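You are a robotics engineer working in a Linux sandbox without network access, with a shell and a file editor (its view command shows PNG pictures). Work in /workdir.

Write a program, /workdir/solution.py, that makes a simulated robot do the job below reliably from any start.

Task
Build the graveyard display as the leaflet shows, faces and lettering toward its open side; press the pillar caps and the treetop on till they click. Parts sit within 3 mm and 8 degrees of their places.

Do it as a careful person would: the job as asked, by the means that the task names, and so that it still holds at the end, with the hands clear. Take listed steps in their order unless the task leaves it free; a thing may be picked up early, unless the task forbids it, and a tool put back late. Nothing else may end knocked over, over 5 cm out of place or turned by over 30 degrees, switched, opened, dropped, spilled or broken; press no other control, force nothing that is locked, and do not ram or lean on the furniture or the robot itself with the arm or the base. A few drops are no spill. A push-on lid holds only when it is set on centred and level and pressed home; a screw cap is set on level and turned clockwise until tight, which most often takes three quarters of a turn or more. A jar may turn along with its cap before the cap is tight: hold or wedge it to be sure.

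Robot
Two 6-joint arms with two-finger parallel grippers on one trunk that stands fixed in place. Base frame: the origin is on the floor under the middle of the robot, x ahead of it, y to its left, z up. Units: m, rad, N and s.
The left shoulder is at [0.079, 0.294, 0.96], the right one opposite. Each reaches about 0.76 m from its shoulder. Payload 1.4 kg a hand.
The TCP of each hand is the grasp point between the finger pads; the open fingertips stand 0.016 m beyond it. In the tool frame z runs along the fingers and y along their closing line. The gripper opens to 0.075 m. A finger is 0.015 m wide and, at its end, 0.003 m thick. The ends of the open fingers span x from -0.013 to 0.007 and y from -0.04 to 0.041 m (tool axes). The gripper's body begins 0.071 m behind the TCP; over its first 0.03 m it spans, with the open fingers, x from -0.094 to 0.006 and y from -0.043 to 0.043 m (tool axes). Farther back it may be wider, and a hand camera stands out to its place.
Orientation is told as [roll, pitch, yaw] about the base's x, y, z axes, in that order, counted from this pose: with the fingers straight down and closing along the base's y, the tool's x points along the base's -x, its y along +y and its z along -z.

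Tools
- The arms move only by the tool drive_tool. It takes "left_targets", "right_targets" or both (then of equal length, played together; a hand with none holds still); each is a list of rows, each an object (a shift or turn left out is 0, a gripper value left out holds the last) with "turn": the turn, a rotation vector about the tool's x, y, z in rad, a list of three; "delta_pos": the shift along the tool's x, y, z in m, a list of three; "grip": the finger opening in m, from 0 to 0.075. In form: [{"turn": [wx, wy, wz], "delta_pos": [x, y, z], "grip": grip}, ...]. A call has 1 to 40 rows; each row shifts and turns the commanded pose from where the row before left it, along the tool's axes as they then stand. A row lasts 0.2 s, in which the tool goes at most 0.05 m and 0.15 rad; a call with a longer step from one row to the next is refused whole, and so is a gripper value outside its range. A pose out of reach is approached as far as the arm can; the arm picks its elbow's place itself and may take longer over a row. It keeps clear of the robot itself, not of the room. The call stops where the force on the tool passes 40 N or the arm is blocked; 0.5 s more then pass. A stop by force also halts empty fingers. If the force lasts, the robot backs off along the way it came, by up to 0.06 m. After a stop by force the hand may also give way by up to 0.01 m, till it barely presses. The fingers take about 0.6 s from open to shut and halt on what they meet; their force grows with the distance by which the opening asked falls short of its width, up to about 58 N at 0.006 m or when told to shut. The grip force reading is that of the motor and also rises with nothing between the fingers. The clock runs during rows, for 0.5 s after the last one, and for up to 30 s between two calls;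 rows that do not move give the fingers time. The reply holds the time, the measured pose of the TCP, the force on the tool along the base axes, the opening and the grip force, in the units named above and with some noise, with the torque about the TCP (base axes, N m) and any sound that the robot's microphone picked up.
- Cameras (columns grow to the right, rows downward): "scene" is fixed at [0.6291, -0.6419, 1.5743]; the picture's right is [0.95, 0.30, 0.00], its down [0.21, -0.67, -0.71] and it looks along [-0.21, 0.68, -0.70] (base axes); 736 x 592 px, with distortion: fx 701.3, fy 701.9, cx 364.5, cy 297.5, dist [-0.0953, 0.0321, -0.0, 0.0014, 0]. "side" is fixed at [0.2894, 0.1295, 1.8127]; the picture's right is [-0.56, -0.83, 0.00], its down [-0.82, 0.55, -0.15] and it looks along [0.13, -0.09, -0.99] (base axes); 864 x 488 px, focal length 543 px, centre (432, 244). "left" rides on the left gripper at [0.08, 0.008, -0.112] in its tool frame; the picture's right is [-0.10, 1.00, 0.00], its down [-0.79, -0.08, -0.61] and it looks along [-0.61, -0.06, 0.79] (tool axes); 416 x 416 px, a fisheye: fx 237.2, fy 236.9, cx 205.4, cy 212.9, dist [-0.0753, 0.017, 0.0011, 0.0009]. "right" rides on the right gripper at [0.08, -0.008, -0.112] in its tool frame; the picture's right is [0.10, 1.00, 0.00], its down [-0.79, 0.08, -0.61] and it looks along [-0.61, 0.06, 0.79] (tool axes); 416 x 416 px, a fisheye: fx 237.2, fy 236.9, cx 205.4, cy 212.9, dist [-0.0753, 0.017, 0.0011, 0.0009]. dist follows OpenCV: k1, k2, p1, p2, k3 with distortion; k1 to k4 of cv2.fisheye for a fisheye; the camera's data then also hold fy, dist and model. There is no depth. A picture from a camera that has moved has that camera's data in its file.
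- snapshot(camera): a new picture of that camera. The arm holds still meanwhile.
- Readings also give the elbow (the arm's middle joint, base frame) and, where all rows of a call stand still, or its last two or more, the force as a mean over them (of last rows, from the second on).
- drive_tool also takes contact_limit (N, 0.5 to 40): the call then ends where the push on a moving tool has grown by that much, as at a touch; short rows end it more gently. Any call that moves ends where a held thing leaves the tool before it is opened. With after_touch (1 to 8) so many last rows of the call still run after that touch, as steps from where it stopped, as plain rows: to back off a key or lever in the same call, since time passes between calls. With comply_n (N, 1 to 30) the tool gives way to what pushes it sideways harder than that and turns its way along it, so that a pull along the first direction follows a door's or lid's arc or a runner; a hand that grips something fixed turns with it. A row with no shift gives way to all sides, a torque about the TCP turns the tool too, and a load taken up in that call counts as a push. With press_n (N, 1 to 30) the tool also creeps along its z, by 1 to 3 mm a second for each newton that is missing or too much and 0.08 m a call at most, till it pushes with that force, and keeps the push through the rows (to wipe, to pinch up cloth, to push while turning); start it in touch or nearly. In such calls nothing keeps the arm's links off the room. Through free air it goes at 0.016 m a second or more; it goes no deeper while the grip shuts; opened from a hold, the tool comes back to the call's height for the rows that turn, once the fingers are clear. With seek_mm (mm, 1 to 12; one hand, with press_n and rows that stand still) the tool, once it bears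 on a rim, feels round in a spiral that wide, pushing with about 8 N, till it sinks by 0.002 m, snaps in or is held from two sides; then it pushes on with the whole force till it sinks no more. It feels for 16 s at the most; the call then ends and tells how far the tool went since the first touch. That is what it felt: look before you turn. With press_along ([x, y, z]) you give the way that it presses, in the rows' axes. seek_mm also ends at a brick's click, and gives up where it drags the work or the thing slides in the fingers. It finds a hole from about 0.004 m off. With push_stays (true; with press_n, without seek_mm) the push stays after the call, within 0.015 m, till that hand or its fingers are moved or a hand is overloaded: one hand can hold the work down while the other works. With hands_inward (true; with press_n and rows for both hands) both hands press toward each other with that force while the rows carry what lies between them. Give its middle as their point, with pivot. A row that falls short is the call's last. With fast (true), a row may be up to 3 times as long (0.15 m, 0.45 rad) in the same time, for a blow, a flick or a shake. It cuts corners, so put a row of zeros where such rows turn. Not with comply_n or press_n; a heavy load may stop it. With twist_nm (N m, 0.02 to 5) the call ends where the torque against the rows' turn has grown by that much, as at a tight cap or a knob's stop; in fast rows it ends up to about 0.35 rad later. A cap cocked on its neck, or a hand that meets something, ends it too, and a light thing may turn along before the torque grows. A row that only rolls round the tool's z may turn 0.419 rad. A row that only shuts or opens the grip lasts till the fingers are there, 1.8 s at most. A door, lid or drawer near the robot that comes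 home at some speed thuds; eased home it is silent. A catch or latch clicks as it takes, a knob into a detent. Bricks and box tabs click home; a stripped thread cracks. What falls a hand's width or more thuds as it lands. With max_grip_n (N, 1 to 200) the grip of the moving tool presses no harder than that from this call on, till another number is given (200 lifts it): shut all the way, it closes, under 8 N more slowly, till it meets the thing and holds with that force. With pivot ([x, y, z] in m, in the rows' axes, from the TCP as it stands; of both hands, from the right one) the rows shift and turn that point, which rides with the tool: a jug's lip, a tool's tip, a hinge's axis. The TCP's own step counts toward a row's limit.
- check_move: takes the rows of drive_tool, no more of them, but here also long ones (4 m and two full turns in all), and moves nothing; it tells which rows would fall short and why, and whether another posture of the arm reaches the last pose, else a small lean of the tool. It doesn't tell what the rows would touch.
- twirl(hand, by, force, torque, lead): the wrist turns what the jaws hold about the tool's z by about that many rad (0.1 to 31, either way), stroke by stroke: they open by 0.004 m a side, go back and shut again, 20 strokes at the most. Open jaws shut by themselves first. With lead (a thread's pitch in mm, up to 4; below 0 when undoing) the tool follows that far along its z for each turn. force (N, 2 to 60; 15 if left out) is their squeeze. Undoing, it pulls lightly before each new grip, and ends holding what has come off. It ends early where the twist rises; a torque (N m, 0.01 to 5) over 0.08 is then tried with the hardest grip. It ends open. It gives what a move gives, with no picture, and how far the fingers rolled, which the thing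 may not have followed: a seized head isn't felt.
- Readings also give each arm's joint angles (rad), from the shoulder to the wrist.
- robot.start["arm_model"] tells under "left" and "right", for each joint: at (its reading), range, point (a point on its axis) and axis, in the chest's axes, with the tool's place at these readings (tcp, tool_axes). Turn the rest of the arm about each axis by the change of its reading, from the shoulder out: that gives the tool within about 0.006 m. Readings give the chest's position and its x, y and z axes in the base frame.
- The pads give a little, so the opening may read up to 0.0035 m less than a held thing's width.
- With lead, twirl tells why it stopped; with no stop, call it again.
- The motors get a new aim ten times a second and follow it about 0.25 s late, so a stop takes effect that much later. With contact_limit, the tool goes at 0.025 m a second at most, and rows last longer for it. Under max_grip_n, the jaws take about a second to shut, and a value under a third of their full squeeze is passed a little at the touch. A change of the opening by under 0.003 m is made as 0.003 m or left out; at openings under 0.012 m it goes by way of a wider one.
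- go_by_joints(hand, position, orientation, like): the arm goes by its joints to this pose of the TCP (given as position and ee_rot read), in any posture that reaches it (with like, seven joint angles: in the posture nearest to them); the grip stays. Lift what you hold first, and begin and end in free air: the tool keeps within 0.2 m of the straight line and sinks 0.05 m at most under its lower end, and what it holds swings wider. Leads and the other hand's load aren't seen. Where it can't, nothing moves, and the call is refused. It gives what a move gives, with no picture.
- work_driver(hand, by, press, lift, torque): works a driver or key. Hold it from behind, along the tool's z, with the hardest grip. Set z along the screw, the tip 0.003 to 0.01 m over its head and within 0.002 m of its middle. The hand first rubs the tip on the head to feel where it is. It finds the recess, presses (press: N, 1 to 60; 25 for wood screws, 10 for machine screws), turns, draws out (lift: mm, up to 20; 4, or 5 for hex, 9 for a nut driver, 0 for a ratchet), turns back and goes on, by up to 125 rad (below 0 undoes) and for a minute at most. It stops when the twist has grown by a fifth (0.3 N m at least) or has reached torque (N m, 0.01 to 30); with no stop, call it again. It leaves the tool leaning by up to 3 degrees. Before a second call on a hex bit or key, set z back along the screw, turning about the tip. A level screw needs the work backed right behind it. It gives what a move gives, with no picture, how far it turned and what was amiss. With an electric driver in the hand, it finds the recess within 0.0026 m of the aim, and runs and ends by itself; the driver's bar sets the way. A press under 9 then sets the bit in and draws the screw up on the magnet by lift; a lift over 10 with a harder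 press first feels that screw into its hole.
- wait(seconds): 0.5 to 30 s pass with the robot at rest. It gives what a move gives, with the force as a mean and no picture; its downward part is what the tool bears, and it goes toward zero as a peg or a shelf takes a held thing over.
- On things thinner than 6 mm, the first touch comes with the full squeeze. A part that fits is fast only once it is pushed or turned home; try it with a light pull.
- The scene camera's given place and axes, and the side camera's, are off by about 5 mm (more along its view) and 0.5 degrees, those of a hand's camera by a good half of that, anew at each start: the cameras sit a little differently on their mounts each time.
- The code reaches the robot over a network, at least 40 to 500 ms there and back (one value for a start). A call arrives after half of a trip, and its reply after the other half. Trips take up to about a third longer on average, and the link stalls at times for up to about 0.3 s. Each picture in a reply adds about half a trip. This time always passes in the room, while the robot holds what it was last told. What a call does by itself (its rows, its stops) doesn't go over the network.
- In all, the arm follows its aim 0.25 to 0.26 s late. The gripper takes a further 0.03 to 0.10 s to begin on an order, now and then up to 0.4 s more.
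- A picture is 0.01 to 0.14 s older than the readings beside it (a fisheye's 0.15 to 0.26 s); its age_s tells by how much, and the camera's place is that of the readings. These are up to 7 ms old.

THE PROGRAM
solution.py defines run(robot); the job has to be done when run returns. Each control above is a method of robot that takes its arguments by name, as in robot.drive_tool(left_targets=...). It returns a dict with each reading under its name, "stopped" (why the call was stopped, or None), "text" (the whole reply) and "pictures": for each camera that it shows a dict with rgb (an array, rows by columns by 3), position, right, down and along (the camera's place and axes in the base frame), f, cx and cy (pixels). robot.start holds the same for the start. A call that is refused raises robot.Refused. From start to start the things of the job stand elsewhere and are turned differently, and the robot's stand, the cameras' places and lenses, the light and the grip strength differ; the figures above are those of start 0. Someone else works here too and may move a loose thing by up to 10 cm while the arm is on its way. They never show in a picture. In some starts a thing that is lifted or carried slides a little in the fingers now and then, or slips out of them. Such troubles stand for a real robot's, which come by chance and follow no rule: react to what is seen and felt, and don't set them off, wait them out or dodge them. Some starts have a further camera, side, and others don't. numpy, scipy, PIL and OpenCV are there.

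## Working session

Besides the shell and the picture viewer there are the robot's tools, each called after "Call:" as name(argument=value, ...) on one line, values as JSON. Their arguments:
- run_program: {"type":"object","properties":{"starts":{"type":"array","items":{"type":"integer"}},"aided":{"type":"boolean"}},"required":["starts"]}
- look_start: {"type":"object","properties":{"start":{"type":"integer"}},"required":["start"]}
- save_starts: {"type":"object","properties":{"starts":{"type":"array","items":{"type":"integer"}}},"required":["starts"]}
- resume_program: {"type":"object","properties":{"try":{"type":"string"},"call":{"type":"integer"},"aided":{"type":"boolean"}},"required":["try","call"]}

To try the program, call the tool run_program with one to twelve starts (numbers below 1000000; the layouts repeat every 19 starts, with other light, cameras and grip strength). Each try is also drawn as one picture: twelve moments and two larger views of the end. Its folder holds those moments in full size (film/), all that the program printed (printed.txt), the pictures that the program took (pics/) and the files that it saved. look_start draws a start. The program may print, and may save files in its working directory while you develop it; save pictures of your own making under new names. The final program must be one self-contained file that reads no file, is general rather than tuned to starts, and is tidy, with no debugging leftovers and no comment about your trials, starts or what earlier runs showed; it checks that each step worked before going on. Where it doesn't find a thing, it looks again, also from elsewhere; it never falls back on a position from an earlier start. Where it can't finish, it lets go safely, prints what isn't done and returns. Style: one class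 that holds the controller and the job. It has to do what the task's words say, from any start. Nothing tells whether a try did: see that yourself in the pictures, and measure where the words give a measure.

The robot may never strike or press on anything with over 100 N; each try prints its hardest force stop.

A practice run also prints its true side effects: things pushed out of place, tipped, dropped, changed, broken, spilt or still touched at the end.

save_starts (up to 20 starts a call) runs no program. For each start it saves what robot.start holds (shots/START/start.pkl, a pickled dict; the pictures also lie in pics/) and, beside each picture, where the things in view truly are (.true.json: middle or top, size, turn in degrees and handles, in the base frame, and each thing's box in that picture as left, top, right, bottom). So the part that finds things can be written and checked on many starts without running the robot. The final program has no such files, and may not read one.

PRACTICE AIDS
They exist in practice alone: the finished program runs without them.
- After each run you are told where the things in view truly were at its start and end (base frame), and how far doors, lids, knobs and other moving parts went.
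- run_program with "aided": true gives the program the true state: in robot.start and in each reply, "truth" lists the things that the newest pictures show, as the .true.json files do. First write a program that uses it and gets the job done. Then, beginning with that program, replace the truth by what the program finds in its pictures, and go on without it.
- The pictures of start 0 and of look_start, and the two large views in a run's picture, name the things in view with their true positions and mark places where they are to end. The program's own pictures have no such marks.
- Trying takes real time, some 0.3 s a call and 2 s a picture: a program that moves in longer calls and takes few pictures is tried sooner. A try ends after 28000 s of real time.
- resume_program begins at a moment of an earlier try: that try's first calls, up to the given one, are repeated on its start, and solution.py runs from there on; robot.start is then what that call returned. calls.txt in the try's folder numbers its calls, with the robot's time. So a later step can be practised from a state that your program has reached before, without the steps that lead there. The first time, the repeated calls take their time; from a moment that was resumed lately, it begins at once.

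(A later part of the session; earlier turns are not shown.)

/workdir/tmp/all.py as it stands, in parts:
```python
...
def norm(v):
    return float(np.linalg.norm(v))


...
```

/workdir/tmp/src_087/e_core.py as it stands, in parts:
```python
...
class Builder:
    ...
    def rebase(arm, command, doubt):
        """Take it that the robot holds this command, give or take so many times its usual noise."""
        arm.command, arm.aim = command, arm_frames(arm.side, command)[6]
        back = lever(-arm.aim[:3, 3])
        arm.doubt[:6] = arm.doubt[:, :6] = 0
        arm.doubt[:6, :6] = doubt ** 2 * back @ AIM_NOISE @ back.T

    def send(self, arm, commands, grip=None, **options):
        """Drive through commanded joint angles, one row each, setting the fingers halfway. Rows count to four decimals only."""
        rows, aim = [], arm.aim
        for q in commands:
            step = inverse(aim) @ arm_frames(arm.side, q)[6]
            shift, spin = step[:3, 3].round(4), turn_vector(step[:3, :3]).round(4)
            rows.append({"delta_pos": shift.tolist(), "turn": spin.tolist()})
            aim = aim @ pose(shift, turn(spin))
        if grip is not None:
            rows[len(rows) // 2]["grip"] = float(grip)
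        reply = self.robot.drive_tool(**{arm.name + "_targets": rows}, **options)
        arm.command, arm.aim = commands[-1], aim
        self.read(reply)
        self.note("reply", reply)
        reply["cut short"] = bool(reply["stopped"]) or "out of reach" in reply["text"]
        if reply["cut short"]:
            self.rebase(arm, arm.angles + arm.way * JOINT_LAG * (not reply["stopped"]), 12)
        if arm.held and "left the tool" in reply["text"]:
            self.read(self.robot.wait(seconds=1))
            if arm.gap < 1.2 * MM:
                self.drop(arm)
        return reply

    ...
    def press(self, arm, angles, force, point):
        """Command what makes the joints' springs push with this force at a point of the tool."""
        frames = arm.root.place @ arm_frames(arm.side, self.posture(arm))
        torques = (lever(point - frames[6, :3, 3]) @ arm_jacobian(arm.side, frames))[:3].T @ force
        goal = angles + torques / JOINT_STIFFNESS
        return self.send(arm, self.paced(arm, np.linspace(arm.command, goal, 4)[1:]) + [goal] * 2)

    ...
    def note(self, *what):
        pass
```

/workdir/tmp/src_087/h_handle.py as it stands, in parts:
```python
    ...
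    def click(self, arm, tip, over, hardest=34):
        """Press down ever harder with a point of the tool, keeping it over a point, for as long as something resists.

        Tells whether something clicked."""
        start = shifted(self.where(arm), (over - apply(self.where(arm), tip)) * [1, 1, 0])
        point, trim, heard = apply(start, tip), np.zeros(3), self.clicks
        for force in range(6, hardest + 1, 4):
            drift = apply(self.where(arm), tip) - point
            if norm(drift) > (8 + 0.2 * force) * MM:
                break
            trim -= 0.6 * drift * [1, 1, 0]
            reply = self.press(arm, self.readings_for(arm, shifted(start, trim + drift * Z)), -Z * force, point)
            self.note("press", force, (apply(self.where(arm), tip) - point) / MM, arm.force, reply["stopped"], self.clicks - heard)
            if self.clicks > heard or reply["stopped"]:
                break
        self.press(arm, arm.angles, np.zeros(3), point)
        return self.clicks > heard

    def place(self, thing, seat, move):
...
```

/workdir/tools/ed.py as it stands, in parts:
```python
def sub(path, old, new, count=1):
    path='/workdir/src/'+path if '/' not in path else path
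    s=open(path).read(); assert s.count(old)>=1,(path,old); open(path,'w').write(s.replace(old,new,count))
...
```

```bash
cd /workdir; PYTHONPATH=tools python - <<'E'
from ed import *
sub('src/e_core.py','''        if reply["cut short"]:
            self.rebase(arm, arm.angles + arm.way * JOINT_LAG * (not reply["stopped"]), 12)
''','''        adrift = norm(aim[:3, 3] - arm.position) > 0.025 + 0.008 * norm(arm.force)
        if adrift and not reply["cut short"]:
            self.note("trouble", RuntimeError("adrift %s %s" % (aim[:3, 3] - arm.position, arm.force)))
        if reply["cut short"] or adrift:
            self.rebase(arm, arm.angles + arm.way * JOINT_LAG * (not reply["stopped"]), 12)
''')
sub('src/e_core.py','''        """Drive through commanded joint angles, one row each, setting the fingers halfway. Rows count to four decimals only."""
''','''        """Drive through commanded joint angles, one row each, setting the fingers halfway. Rows count to four decimals only.

        After a stop, or if the tool rests far from its aim without pushing, the robot has taken the measured pose for its aim."""
''')
sub('src/h_handle.py','''        self.press(arm, arm.angles, np.zeros(3), point)
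        return self.clicks > heard
''','''        self.ease(arm)
        return self.clicks > heard

    def ease(self, arm):
        """Take back a push. The robot may have done so unasked, which a short first step shows."""
        resting_angles = arm.angles
        self.send(arm, [arm.command + 0.06 * (resting_angles - arm.command)])
        self.press(arm, resting_angles, np.zeros(3), np.zeros(3))
''')
E
tools/lines.sh 087_start1033 163 242 150 | grep -vE "plinth q|stand q" | cut -c1-130; cat runs/0[6-8]*/printed.txt | grep -E "PLACED.* (0 [2-9]|1 [4-9])$" | cut -c1-100
```

```text
163 cross q0.17 s3.3 b1.00 held [53.2 0.0 30.1]
163 PLAN t418 cpu41 cross [775.3 -138.3] right cost 7.0 to cross tilts 69 67 w12 z53 lean False
165 cross q0.22 s1.7 b1.00 held [52.5 -0.1 30.5]
167 hover [-2.0 -0.2 5.3] aside [0.0 0.0] F 0.66
168 cross q0.32 s2.1 b1.00 held [52.5 -0.1 30.8]
170 hover [-0.1 0.4 0.5] aside [0.0 0.0] F 0.8
171 try [5.2 1.8 -0.1] aside [0.0 0.0] F 1.5
174 hover [-1.9 -0.9 0.3] aside [-0.2 -0.8] F -0.1
175 try [3.1 1.2 -0.4] aside [-0.2 -0.8] F 2.2
178 hover [0.1 -0.7 1.3] aside [0.0 -0.5] F 0.1
179 try [4.1 1.6 -0.4] aside [0.0 -0.5] F 1.8
182 hover [0.6 1.4 0.3] aside [0.5 1.0] F 0.3
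183 try [3.9 2.7 -0.5] aside [0.5 1.0] F 2.4
186 hover [-0.4 -0.3 0.8] aside [-0.5 -1.0] F 0.8
187 try [3.3 0.8 -0.3] aside [-0.5 -1.0] F 0.7
190 hover [-0.2 -1.9 7.1] aside [-0.5 -1.8] F 0.48
191 cross q0.25 s1.3 b1.00 held [51.9 -0.1 31.2]
193 hover [-0.1 -2.0 0.0] aside [-0.5 -1.5] F 0.4
194 try [2.1 -0.1 -0.6] aside [-0.5 -1.5] F 3.4
197 hover [0.8 0.9 1.2] aside [0.0 1.2] F -0.4
198 try [4.0 3.1 -0.8] aside [0.0 1.2] F 2.4
201 hover [-1.3 -1.3 -0.1] aside [-0.8 -1.5] F -0.2
202 try [4.2 0.3 -0.4] aside [-0.8 -1.5] F 1.8
205 hover [0.1 1.2 1.0] aside [0.0 2.0] F 0.5
206 try [4.3 3.1 -0.8] aside [0.0 2.0] F 0.9
209 hover [-1.9 -3.3 0.3] aside [-0.8 -2.5] F -0.1
210 try [2.7 -1.3 -0.4] aside [-0.8 -2.5] F 1.3
213 hover [1.7 3.0 7.4] aside [0.8 3.0] F 0.28
214 cross q0.24 s1.0 b1.00 held [51.9 -0.1 31.4]
216 hover [-0.2 -1.4 0.2] aside [-0.2 -1.8] F 1.0
217 try [4.2 0.5 -0.8] aside [-0.2 -1.8] F 1.5
220 hover [0.8 3.3 0.7] aside [0.5 3.0] F -0.4
221 try [2.9 4.1 -1.5] aside [0.5 3.0] F 2.9
224 hover [-1.8 1.4 0.9] aside [-1.2 1.2] F 0.5
225 try [3.0 3.1 -1.0] aside [-1.2 1.2] F 1.4
228 hover [-0.5 -3.3 0.3] aside [-0.5 -3.5] F 0.2
229 try [3.0 -1.8 -1.0] aside [-0.5 -3.5] F 2.4
232 hover [-0.7 -5.0 0.2] aside [-2.0 -5.0] F 0.9
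233 try [1.6 -4.2 -1.1] aside [-2.0 -5.0] F 4.2
234 TROUBLE the cross does not go in
235 PLAN t556 cpu43 aside cross [549.8 -89.6] right cost 3.9 to [620.5 -278.9] tilts 64 64 w12 z53 lean False
237 cross q0.23 s2.8 b1.00 held [51.8 -0.2 31.5]
241 cross q0.61 s5.3 b-0.27 
241 TROUBLE the cross is not where it was
830 PLACED treetop [0.5 -0.2 3.0 0.0 0.0 15.3] True 0 2
1189 PLACED treetop [-0.8 -1.0 3.0 5.5 -0.9 169.1] True 1 4
1189 PLACED left fence [-1.0 0.0 0.2 0.0 -0.0 -0.0] False 1 4
1189 PLACED ghost [-0.6 0.2 -0.2 -1.3 0.1 -0.3] True 0 4
1189 PLACED doll [-0.1 -0.1 -0.0 0.6 -0.1 0.3] True 0 4
1189 PLACED cross [0.5 0.1 -1.5 -0.4 0.3 2.3] True 0 4
1189 PLACED orange pumpkin [-1.2 0.6 0.0 1.2 1.3 0.0] True 0 3
1189 PLACED yellow pumpkin [-0.3 -0.4 0.7 0.4 0.9 0.1] True 0 4
1532 PLACED left fence [0.0 0.0 0.0 0.0 0.0 0.0] True 0 4
1551 PLACED left fence [0.0 0.0 0.0 0.0 0.0 0.0] True 0 4
1551 PLACED front left pillar [-0.2 -0.7 -1.5 -0.5 1.7 2.4] True 0 2
1576 PLACED left fence [0.0 0.0 0.0 0.0 0.0 0.0] True 0 4
1605 PLACED left fence [0.0 0.0 0.0 0.0 0.0 0.0] True 0 4
635 PLACED right fence [-0.0 0.7 2.9 0.4 -1.7 0.0] False 1 4
738 PLACED back right cap [0.9 0.7 0.0 0.0 0.0 0.5] True 0 4
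839 PLACED back right cap [0.9 1.6 -1.2 -1.0 0.3 0.5] True 1 4
```

```bash
cd /workdir && ls && ls src tools && grep -n "adrift" -r src
```

```text
pics
runs
shots
solution.py
src
start0
tmp
tools
src:
_head.txt
a_geometry.py
b_shapes.py
b_things.py
c_vision.py
c_vision2.py
d_arms.py
d_grasps.py
e_core.py
f_find.py
g_plan.py
h_handle.py
i_job.py
z_run.py

tools:
base.py
brief.py
dev.py
dry.py
ed.py
ends.py
final.py
lab.py
lab2.py
last.py
last.sh
lines.sh
measure.py
mk.sh
mont.py
off.py
pic.py
plot.py
pull.sh
pulls.py
refine.py
res.sh
res3.sh
stats.py
sv.py
tile.py
tries.py
troubles.py
src/e_core.py:183:        adrift = norm(aim[:3, 3] - arm.position) > 0.025 + 0.008 * norm(arm.force)
src/e_core.py:184:        if adrift and not reply["cut short"]:
src/e_core.py:185:            self.note("trouble", RuntimeError("adrift %s %s" % (aim[:3, 3] - arm.position, arm.force)))
src/e_core.py:186:        if reply["cut short"] or adrift:
```

```bash
cd /workdir && wc -l src/* && cat src/i_job.py
```

```text
     6 src/_head.txt
   105 src/a_geometry.py
   122 src/b_shapes.py
   237 src/b_things.py
   289 src/c_vision.py
   174 src/c_vision2.py
   115 src/d_arms.py
   202 src/d_grasps.py
   456 src/e_core.py
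   403 src/f_find.py
   372 src/g_plan.py
   481 src/h_handle.py
   262 src/i_job.py
     4 src/z_run.py
  3228 total
    # ------------------------------------------------------------ moving the plinth within reach

    def hardship(self, places):
        """For poses of the plinth: how hard the arms would find it to fill the open seats."""
        roots = np.array([arm.root.place[:2, 3] for arm in self.arms])
        fetching = (np.maximum(np.linalg.norm(roots - self.where(self.rack)[:2, 3], axis=1) - 0.56, 0) / 0.05) ** 2
        total = np.zeros(len(places))
        for seat in SEATS:
            if self.done(seat):
                continue
            if seat.kind.name == "fence":
                strains = [self.strain(arm, (places @ seat.place)[:, None] @ FENCE_HOLDS)[1].min(1) for arm in self.arms]
                total += np.minimum(np.min(strains + (fetching - fetching.min())[:, None], 0), 30)
            else:
                distances = np.linalg.norm((places @ seat.place)[:, None, :2, 3] - roots, axis=-1).min(1)
                total += (np.maximum(distances - (0.5 if seat.clicks else 0.54), 0) / (0.04 if seat.clicks else 0.06)) ** 2
        return total

    def better_place(self):
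        """A shift of the plinth that is worth making and the parts in its way, or None."""
        here, bench = self.where(self.plinth), self.where(self.rack)
        now = self.hardship(here[None])[0]
        if now < (12 if self.drags else 5):
            return None
        grid = np.stack(np.meshgrid(np.arange(-0.03, 0.42, 0.01), np.arange(-0.175, 0.02, 0.01), [0]), -1).reshape(-1, 3)
        shifts = (apply(bench, grid) - here[:3, 3]) * [1, 1, 0]
        places = np.array([shifted(here, shift) for shift in shifts])
        corners = (inverse(bench) @ places) @ np.array([(x * MM, y * MM, 0, 1) for x, y in CORNERS.values()]).T
        costs = self.hardship(places) + 6 * np.linalg.norm(shifts, axis=1) + (np.maximum(-0.225 - corners[:, 1].min(1), 0) / 0.015) ** 4
        shifts, costs = shifts[costs < now], costs[costs < now]
        ways = np.linspace(0, 1, 7)[:, None, None, None] * (shifts @ here[:3, :3])[:, None, :2]
        blockers = []
        for thing in self.things:
            points = thinned(apply(inverse(here) @ self.where(thing), thing.kind.points)[:, :2], 0.012)
            if thing is self.leaflet:
                points = apply(inverse(here) @ self.where(thing), np.linspace((-0.21, 0, 0), (0.21, 0, 0), 30))[:, :2]
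            if thing.lost or thing is self.plinth or thing.parent is self.plinth:
                continue
            room = np.abs(points - ways).max(-1).min(-1) - 0.084
            if thing in self.parts and thing.parent is None:
                blocking = (room.min(0) < np.minimum(0.012, room[0] - 0.002)) | (room[-1] < 0.012)
                blockers.append((thing, blocking))
                costs = costs + 0.7 * blocking
            else:
                costs = costs + np.where(room.min(0) < np.minimum(0.008, room[0] - 0.001), np.inf, 0)
        if not len(costs) or costs.min() > now - 2:
            return None
        best = costs.argmin()
        self.note("drag", shifts[best] * 1e3, now, costs[best], [thing.kind.name for thing, blocking in blockers if blocking[best]])
        return shifts[best], [thing for thing, blocking in blockers if blocking[best]]

    def drag(self, shift):
        """Slide the plinth, holding it by two free pegs or by a part that stands in a square pocket."""
        self.busy, options = self.plinth, []
        riders = [thing for thing in self.things if thing is self.plinth or thing.parent is self.plinth]
        carriers = {name for seat in SEATS if seat.name in self.seated for name in seat.on}
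        for handle in [self.plinth] + [thing for name, thing in self.seated.items() if name not in carriers
                                       and thing.kind.name in ("mound", "headstone", "pillar")]:
            grasps = grasp_table(handle.kind)
            station = self.source_station(handle, grasps)
            station.costs += self.make_station(grasps, shifted(station.place, shift)).costs
            station.checked = np.isinf(station.costs)
            for index, arm in enumerate(self.arms):
                self.check_station(station, grasps, index, np.zeros(len(grasps.costs)), self.obstacles([handle]))
                costs = np.where(station.checked[index], station.costs[index], np.inf)
                for choice in zip(*np.unravel_index(np.argsort(costs, None)[:5], costs.shape)):
                    move = make_move(arm, grasps, *choice)
                    move.thing, move.cost = handle, costs[choice]
                    postures = self.strain(arm, (shifted(station.place, shift) @ move.grasp)[None])[0]
                    if np.isfinite(move.cost) and self.room_for(arm, postures, move.opening, self.obstacles(riders))[0] > 2 * MM:
                        options.append(move)
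        if not options:
            raise RuntimeError("the plinth cannot be brought within reach")
        move = min(options, key=lambda move: move.cost)
        self.note("handle", move.thing.kind.name, move.arm.name, move.cost, move.width * 1e3)
        self.pinch(move.thing, move)
        arm, start = move.arm, self.where(move.arm)
        self.glide(arm, shifted(start, shift), 4 + int(norm(shift) / 0.008), 1, free=False)
        place = self.where(arm) @ inverse(start) @ self.where(self.plinth)
        self.reset(self.plinth, None, pose((*place[:2, 3], TABLE), rot_z(yaw_of(place))), (2, 2, 0, 0, 0, 2))
        self.release(arm, move.opening)
        self.drags += 1
        self.need_plinth(self.snapshot(arm))

    # ------------------------------------------------------------ the job

    def done(self, seat):
        thing = self.seated.get(seat.name)
        if thing and seat.name == "treetop":
            return thing.fast and norm((thing.place[:3, 3] - seat.place[:3, 3])[:2]) < 2.5 * MM
        return bool(thing)

    def locked(self, seat):
        """Whether a seat's part carries another, or is shut in by a cap."""
        return any(seat.name in other.on or other.clicks and set(other.on) & set(seat.on)
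                   for other in SEATS if other.name in self.seated and other is not seat)

    def take_stock(self):
        """Count the parts as seated that sit in their seats."""
        for seat in SEATS:
            thing = self.occupant(seat)
            if (seat.name not in self.seated and thing and self.sits(thing, seat) and all(name in self.seated for name in seat.on)
                    and (thing.fast or seat.kind.name != "cap")):
                self.attach(thing, self.plinth)
                self.seated[seat.name] = thing

    def second_opinion(self, view, thing):
        """The step from where a part on the plinth is taken to be to where one view shows it, or None if it is not there.

        What the view cannot tell is not a number."""
        known, doubt = self.covariance.copy(), FENCE_DOUBT if thing.kind.name == "fence" else SEAT_DOUBT
        self.loosen(thing, doubt)
        found, self.covariance = self.fit(view, thing), known
        if not found or found.misfit > 0.9 or found.backing < -0.1:
            return None
        camera = self.relate(self.plinth, view.arm.camera)[0]
        scaled = both(camera[:3, :3]) * (doubt * UNITS)[:, None]
        left = np.diag(np.linalg.inv(np.eye(6) + scaled @ found.information @ scaled.T))
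        self.note("opinion", thing, found, np.where(left < 0.5, difference(camera @ found.place, thing.place) / UNITS, np.nan))
        return np.where(left < 0.5, difference(camera @ found.place, thing.place), np.nan)

    def audit(self):
        """Look at the display from several sides and count out the parts that most views show to be amiss."""
        seats = [seat for seat in SEATS if seat.name in self.seated]
        middles = np.array([apply(self.where(self.seated[seat.name]), seat.kind.shape.middle) for seat in seats])
        opinions, marked = {seat.name: [] for seat in seats}, [thing for thing in self.seated.values() if thing.kind.face]
        for seat in seats:
            self.seated[seat.name].signs[:] = 0
            if seat.kind.name == "fence":
                self.reset(self.seated[seat.name], self.plinth, seat.place, (0.3, 0.3, 0.3, 0.5, 0.5, 0.3))
        for view in islice(self.views_of(middles + Z * 0.012, np.ones((len(seats), len(SIDES))), self.arms, 0.18), 4):
            for seat in seats:
                if not self.plinth.lost and self.in_plain_sight(view, self.seated[seat.name]):
                    opinions[seat.name].append(self.second_opinion(view, self.seated[seat.name]))
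            expect(view, self.scene(view))
            for thing in marked * (not self.plinth.lost):
                self.read_face(view, thing)
        self.doubtful = self.plinth.lost
        for thing in marked:
            self.note("face", thing.kind.name, 5 * int(thing.signs.argmax()), thing.signs.max(), thing.signs[0], self.faces_elsewhere(thing))
            thing.faced = not self.faces_elsewhere(thing)
        for seat in seats[::-1]:
            thing, steps = self.seated[seat.name], [step for step in opinions[seat.name] if step is not None]
            thing.place = nudged(thing.place, np.nanmedian(steps + [np.zeros(6)], 0))
            self.note("placed", thing, seat, self.sits(thing, seat), len(steps), len(opinions[seat.name]))
            if thing.fast or self.locked(seat):
                continue
            if len(opinions[seat.name]) > 2 * len(steps):
                self.lose(thing)
            elif not self.sits(thing, seat):
                self.loosen(thing, SEAT_DOUBT)
                self.unseat(thing)

    def fill(self, seat, strays):
        """Make the next move toward filling a seat, if possible with a part that strays on the plinth."""
        things = [arm.held for arm in self.arms if arm.held] or strays or [
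            thing for thing in self.parts if thing.kind is seat.kind and not thing.lost and thing not in self.seated.values()]
        if not things:
            raise RuntimeError(f"no {seat.kind.name} is to be found")
        if not things[0].faced and things[0].parent not in self.arms:
            self.busy = things[0]
            self.inspect(things[0])
        if things[0].faced:
            spins = FACE_SPINS[::3] if seat.name == "treetop" else FACE_SPINS[:1]
            self.carry(things, self.seat_pose(seat) @ spins, seat)
        else:
            spots = self.free_spots(things[0], self.obstacles(things))
            self.carry(things, [pose((x, y, TABLE), rot_z(yaw * DEG)) for x, y in spots for yaw in (-110, -90, -70)])

    def step(self):
        """Do the next thing that the job needs. Tells whether there was any."""
        self.busy, self.reserved = None, []
        held = [arm.held for arm in self.arms if arm.held]
        if not self.surveyed:
            self.survey()
            return True
        if self.plinth.lost:
            self.search(self.plinth)
            return True
        self.take_stock()
        seat = next((seat for seat in SEATS if not self.done(seat)), None)
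        stage = "whole" if seat is None else seat.kind.name if seat.kind.name in ("pillar", "cap") else None
        lost = [thing for thing in self.parts if thing.lost and thing.searches < (4 if seat and thing.kind is seat.kind else 2)]
        strays = [thing for thing in self.parts if not thing.lost and thing not in self.seated.values() and not held
                  and np.all(np.abs(apply(self.relate(self.plinth, thing)[0], thing.shape.middle)[:2]) < 0.09)]
        unsized = [thing for thing in self.parts if not thing.lost and not thing.sized and thing.parent is None]
        patience = len(self.seated) + sum(thing.failures for thing in self.parts)
        better = seat and self.plinth.failures < 3 + patience and self.better_place()
        if better:
            swept = [apply(shifted(self.where(self.plinth), k * better[0]), self.plinth.shape.solids[0].corners) for k in (0, 1)]
            self.reserved = [make_obstacle(model([solid(np.vstack(swept) / MM, "grass")]), np.eye(4), 0.012)]
        if self.doubtful and self.seated:
            self.audit()
        elif held and (better or seat is None or held[0].kind is not seat.kind or held[0].setbacks > 1 and held[0].setbacks % 3 != 1):
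            self.carry(held)
        elif unsized and not held:
            self.size_up(unsized[0])
        elif lost and not held:
            self.search(min(lost, key=lambda thing: thing.searches))
        elif stage and stage not in self.audited and not held:
            self.audit()
            if all(self.done(other) for other in SEATS[:SEATS.index(seat) if seat else None]):
                self.audited.add(stage)
        elif seat is None:
            return False
        elif any(thing.kind is not seat.kind for thing in strays):
            self.carry([thing for thing in strays if thing.kind is not seat.kind][:1])
        elif better and better[1]:
            self.carry(better[1])
        elif better:
            self.drag(better[0])
        elif seat.name in self.seated:
            self.press_treetop(seat)
        else:
            self.fill(seat, strays)
        return True

    def blame(self, thing):
        """Count a failure against a thing. After every second one a loose part is looked for anew."""
        thing.failures += 1
        thing.setbacks += 1
        if thing.failures % 2 == 0 and thing in self.parts and thing.parent not in self.arms and thing not in self.seated.values():
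            self.lose(thing)

    def build(self):
        """Work until the display stands, or until too much has gone wrong."""
        troubles, shaken = 0, False
        for _ in range(200):
            self.note("keep", "")
            try:
                if shaken:
                    shaken = False
                    for arm in self.arms:
                        self.retreat(arm)
                if not self.step():
                    break
            except Exception as trouble:
                self.note("trouble", trouble)
                print(f"Setback: {trouble}.")
                troubles, shaken = troubles + 1, True
                if self.busy:
                    self.blame(self.busy)
                if troubles > 30:
                    break
        self.finish()

    def let_go(self, arm):
        """Lower what the hand holds until it touches, and release it."""
        if arm.held:
            lowest = apply(self.where(arm.held), arm.held.shape.corners)[:, 2].min()
            self.glide(arm, shifted(self.where(arm), Z * (TABLE - lowest)), 12, free=False, contact_limit=8)
            self.release(arm, arm.gap + OPENING)

    def finish(self):
        """Let go, draw both hands clear and say what is not done."""
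        for action, arm in product((self.let_go, self.retreat, self.park), self.arms):
            try:
                action(arm)
            except Exception as trouble:
                print(f"Setback with the {arm.name} arm: {trouble}.")
        undone = [seat.name for seat in SEATS if not self.done(seat)]
        print("Not done: " + ", ".join(undone) + "." if undone else "The graveyard display is built.")
```

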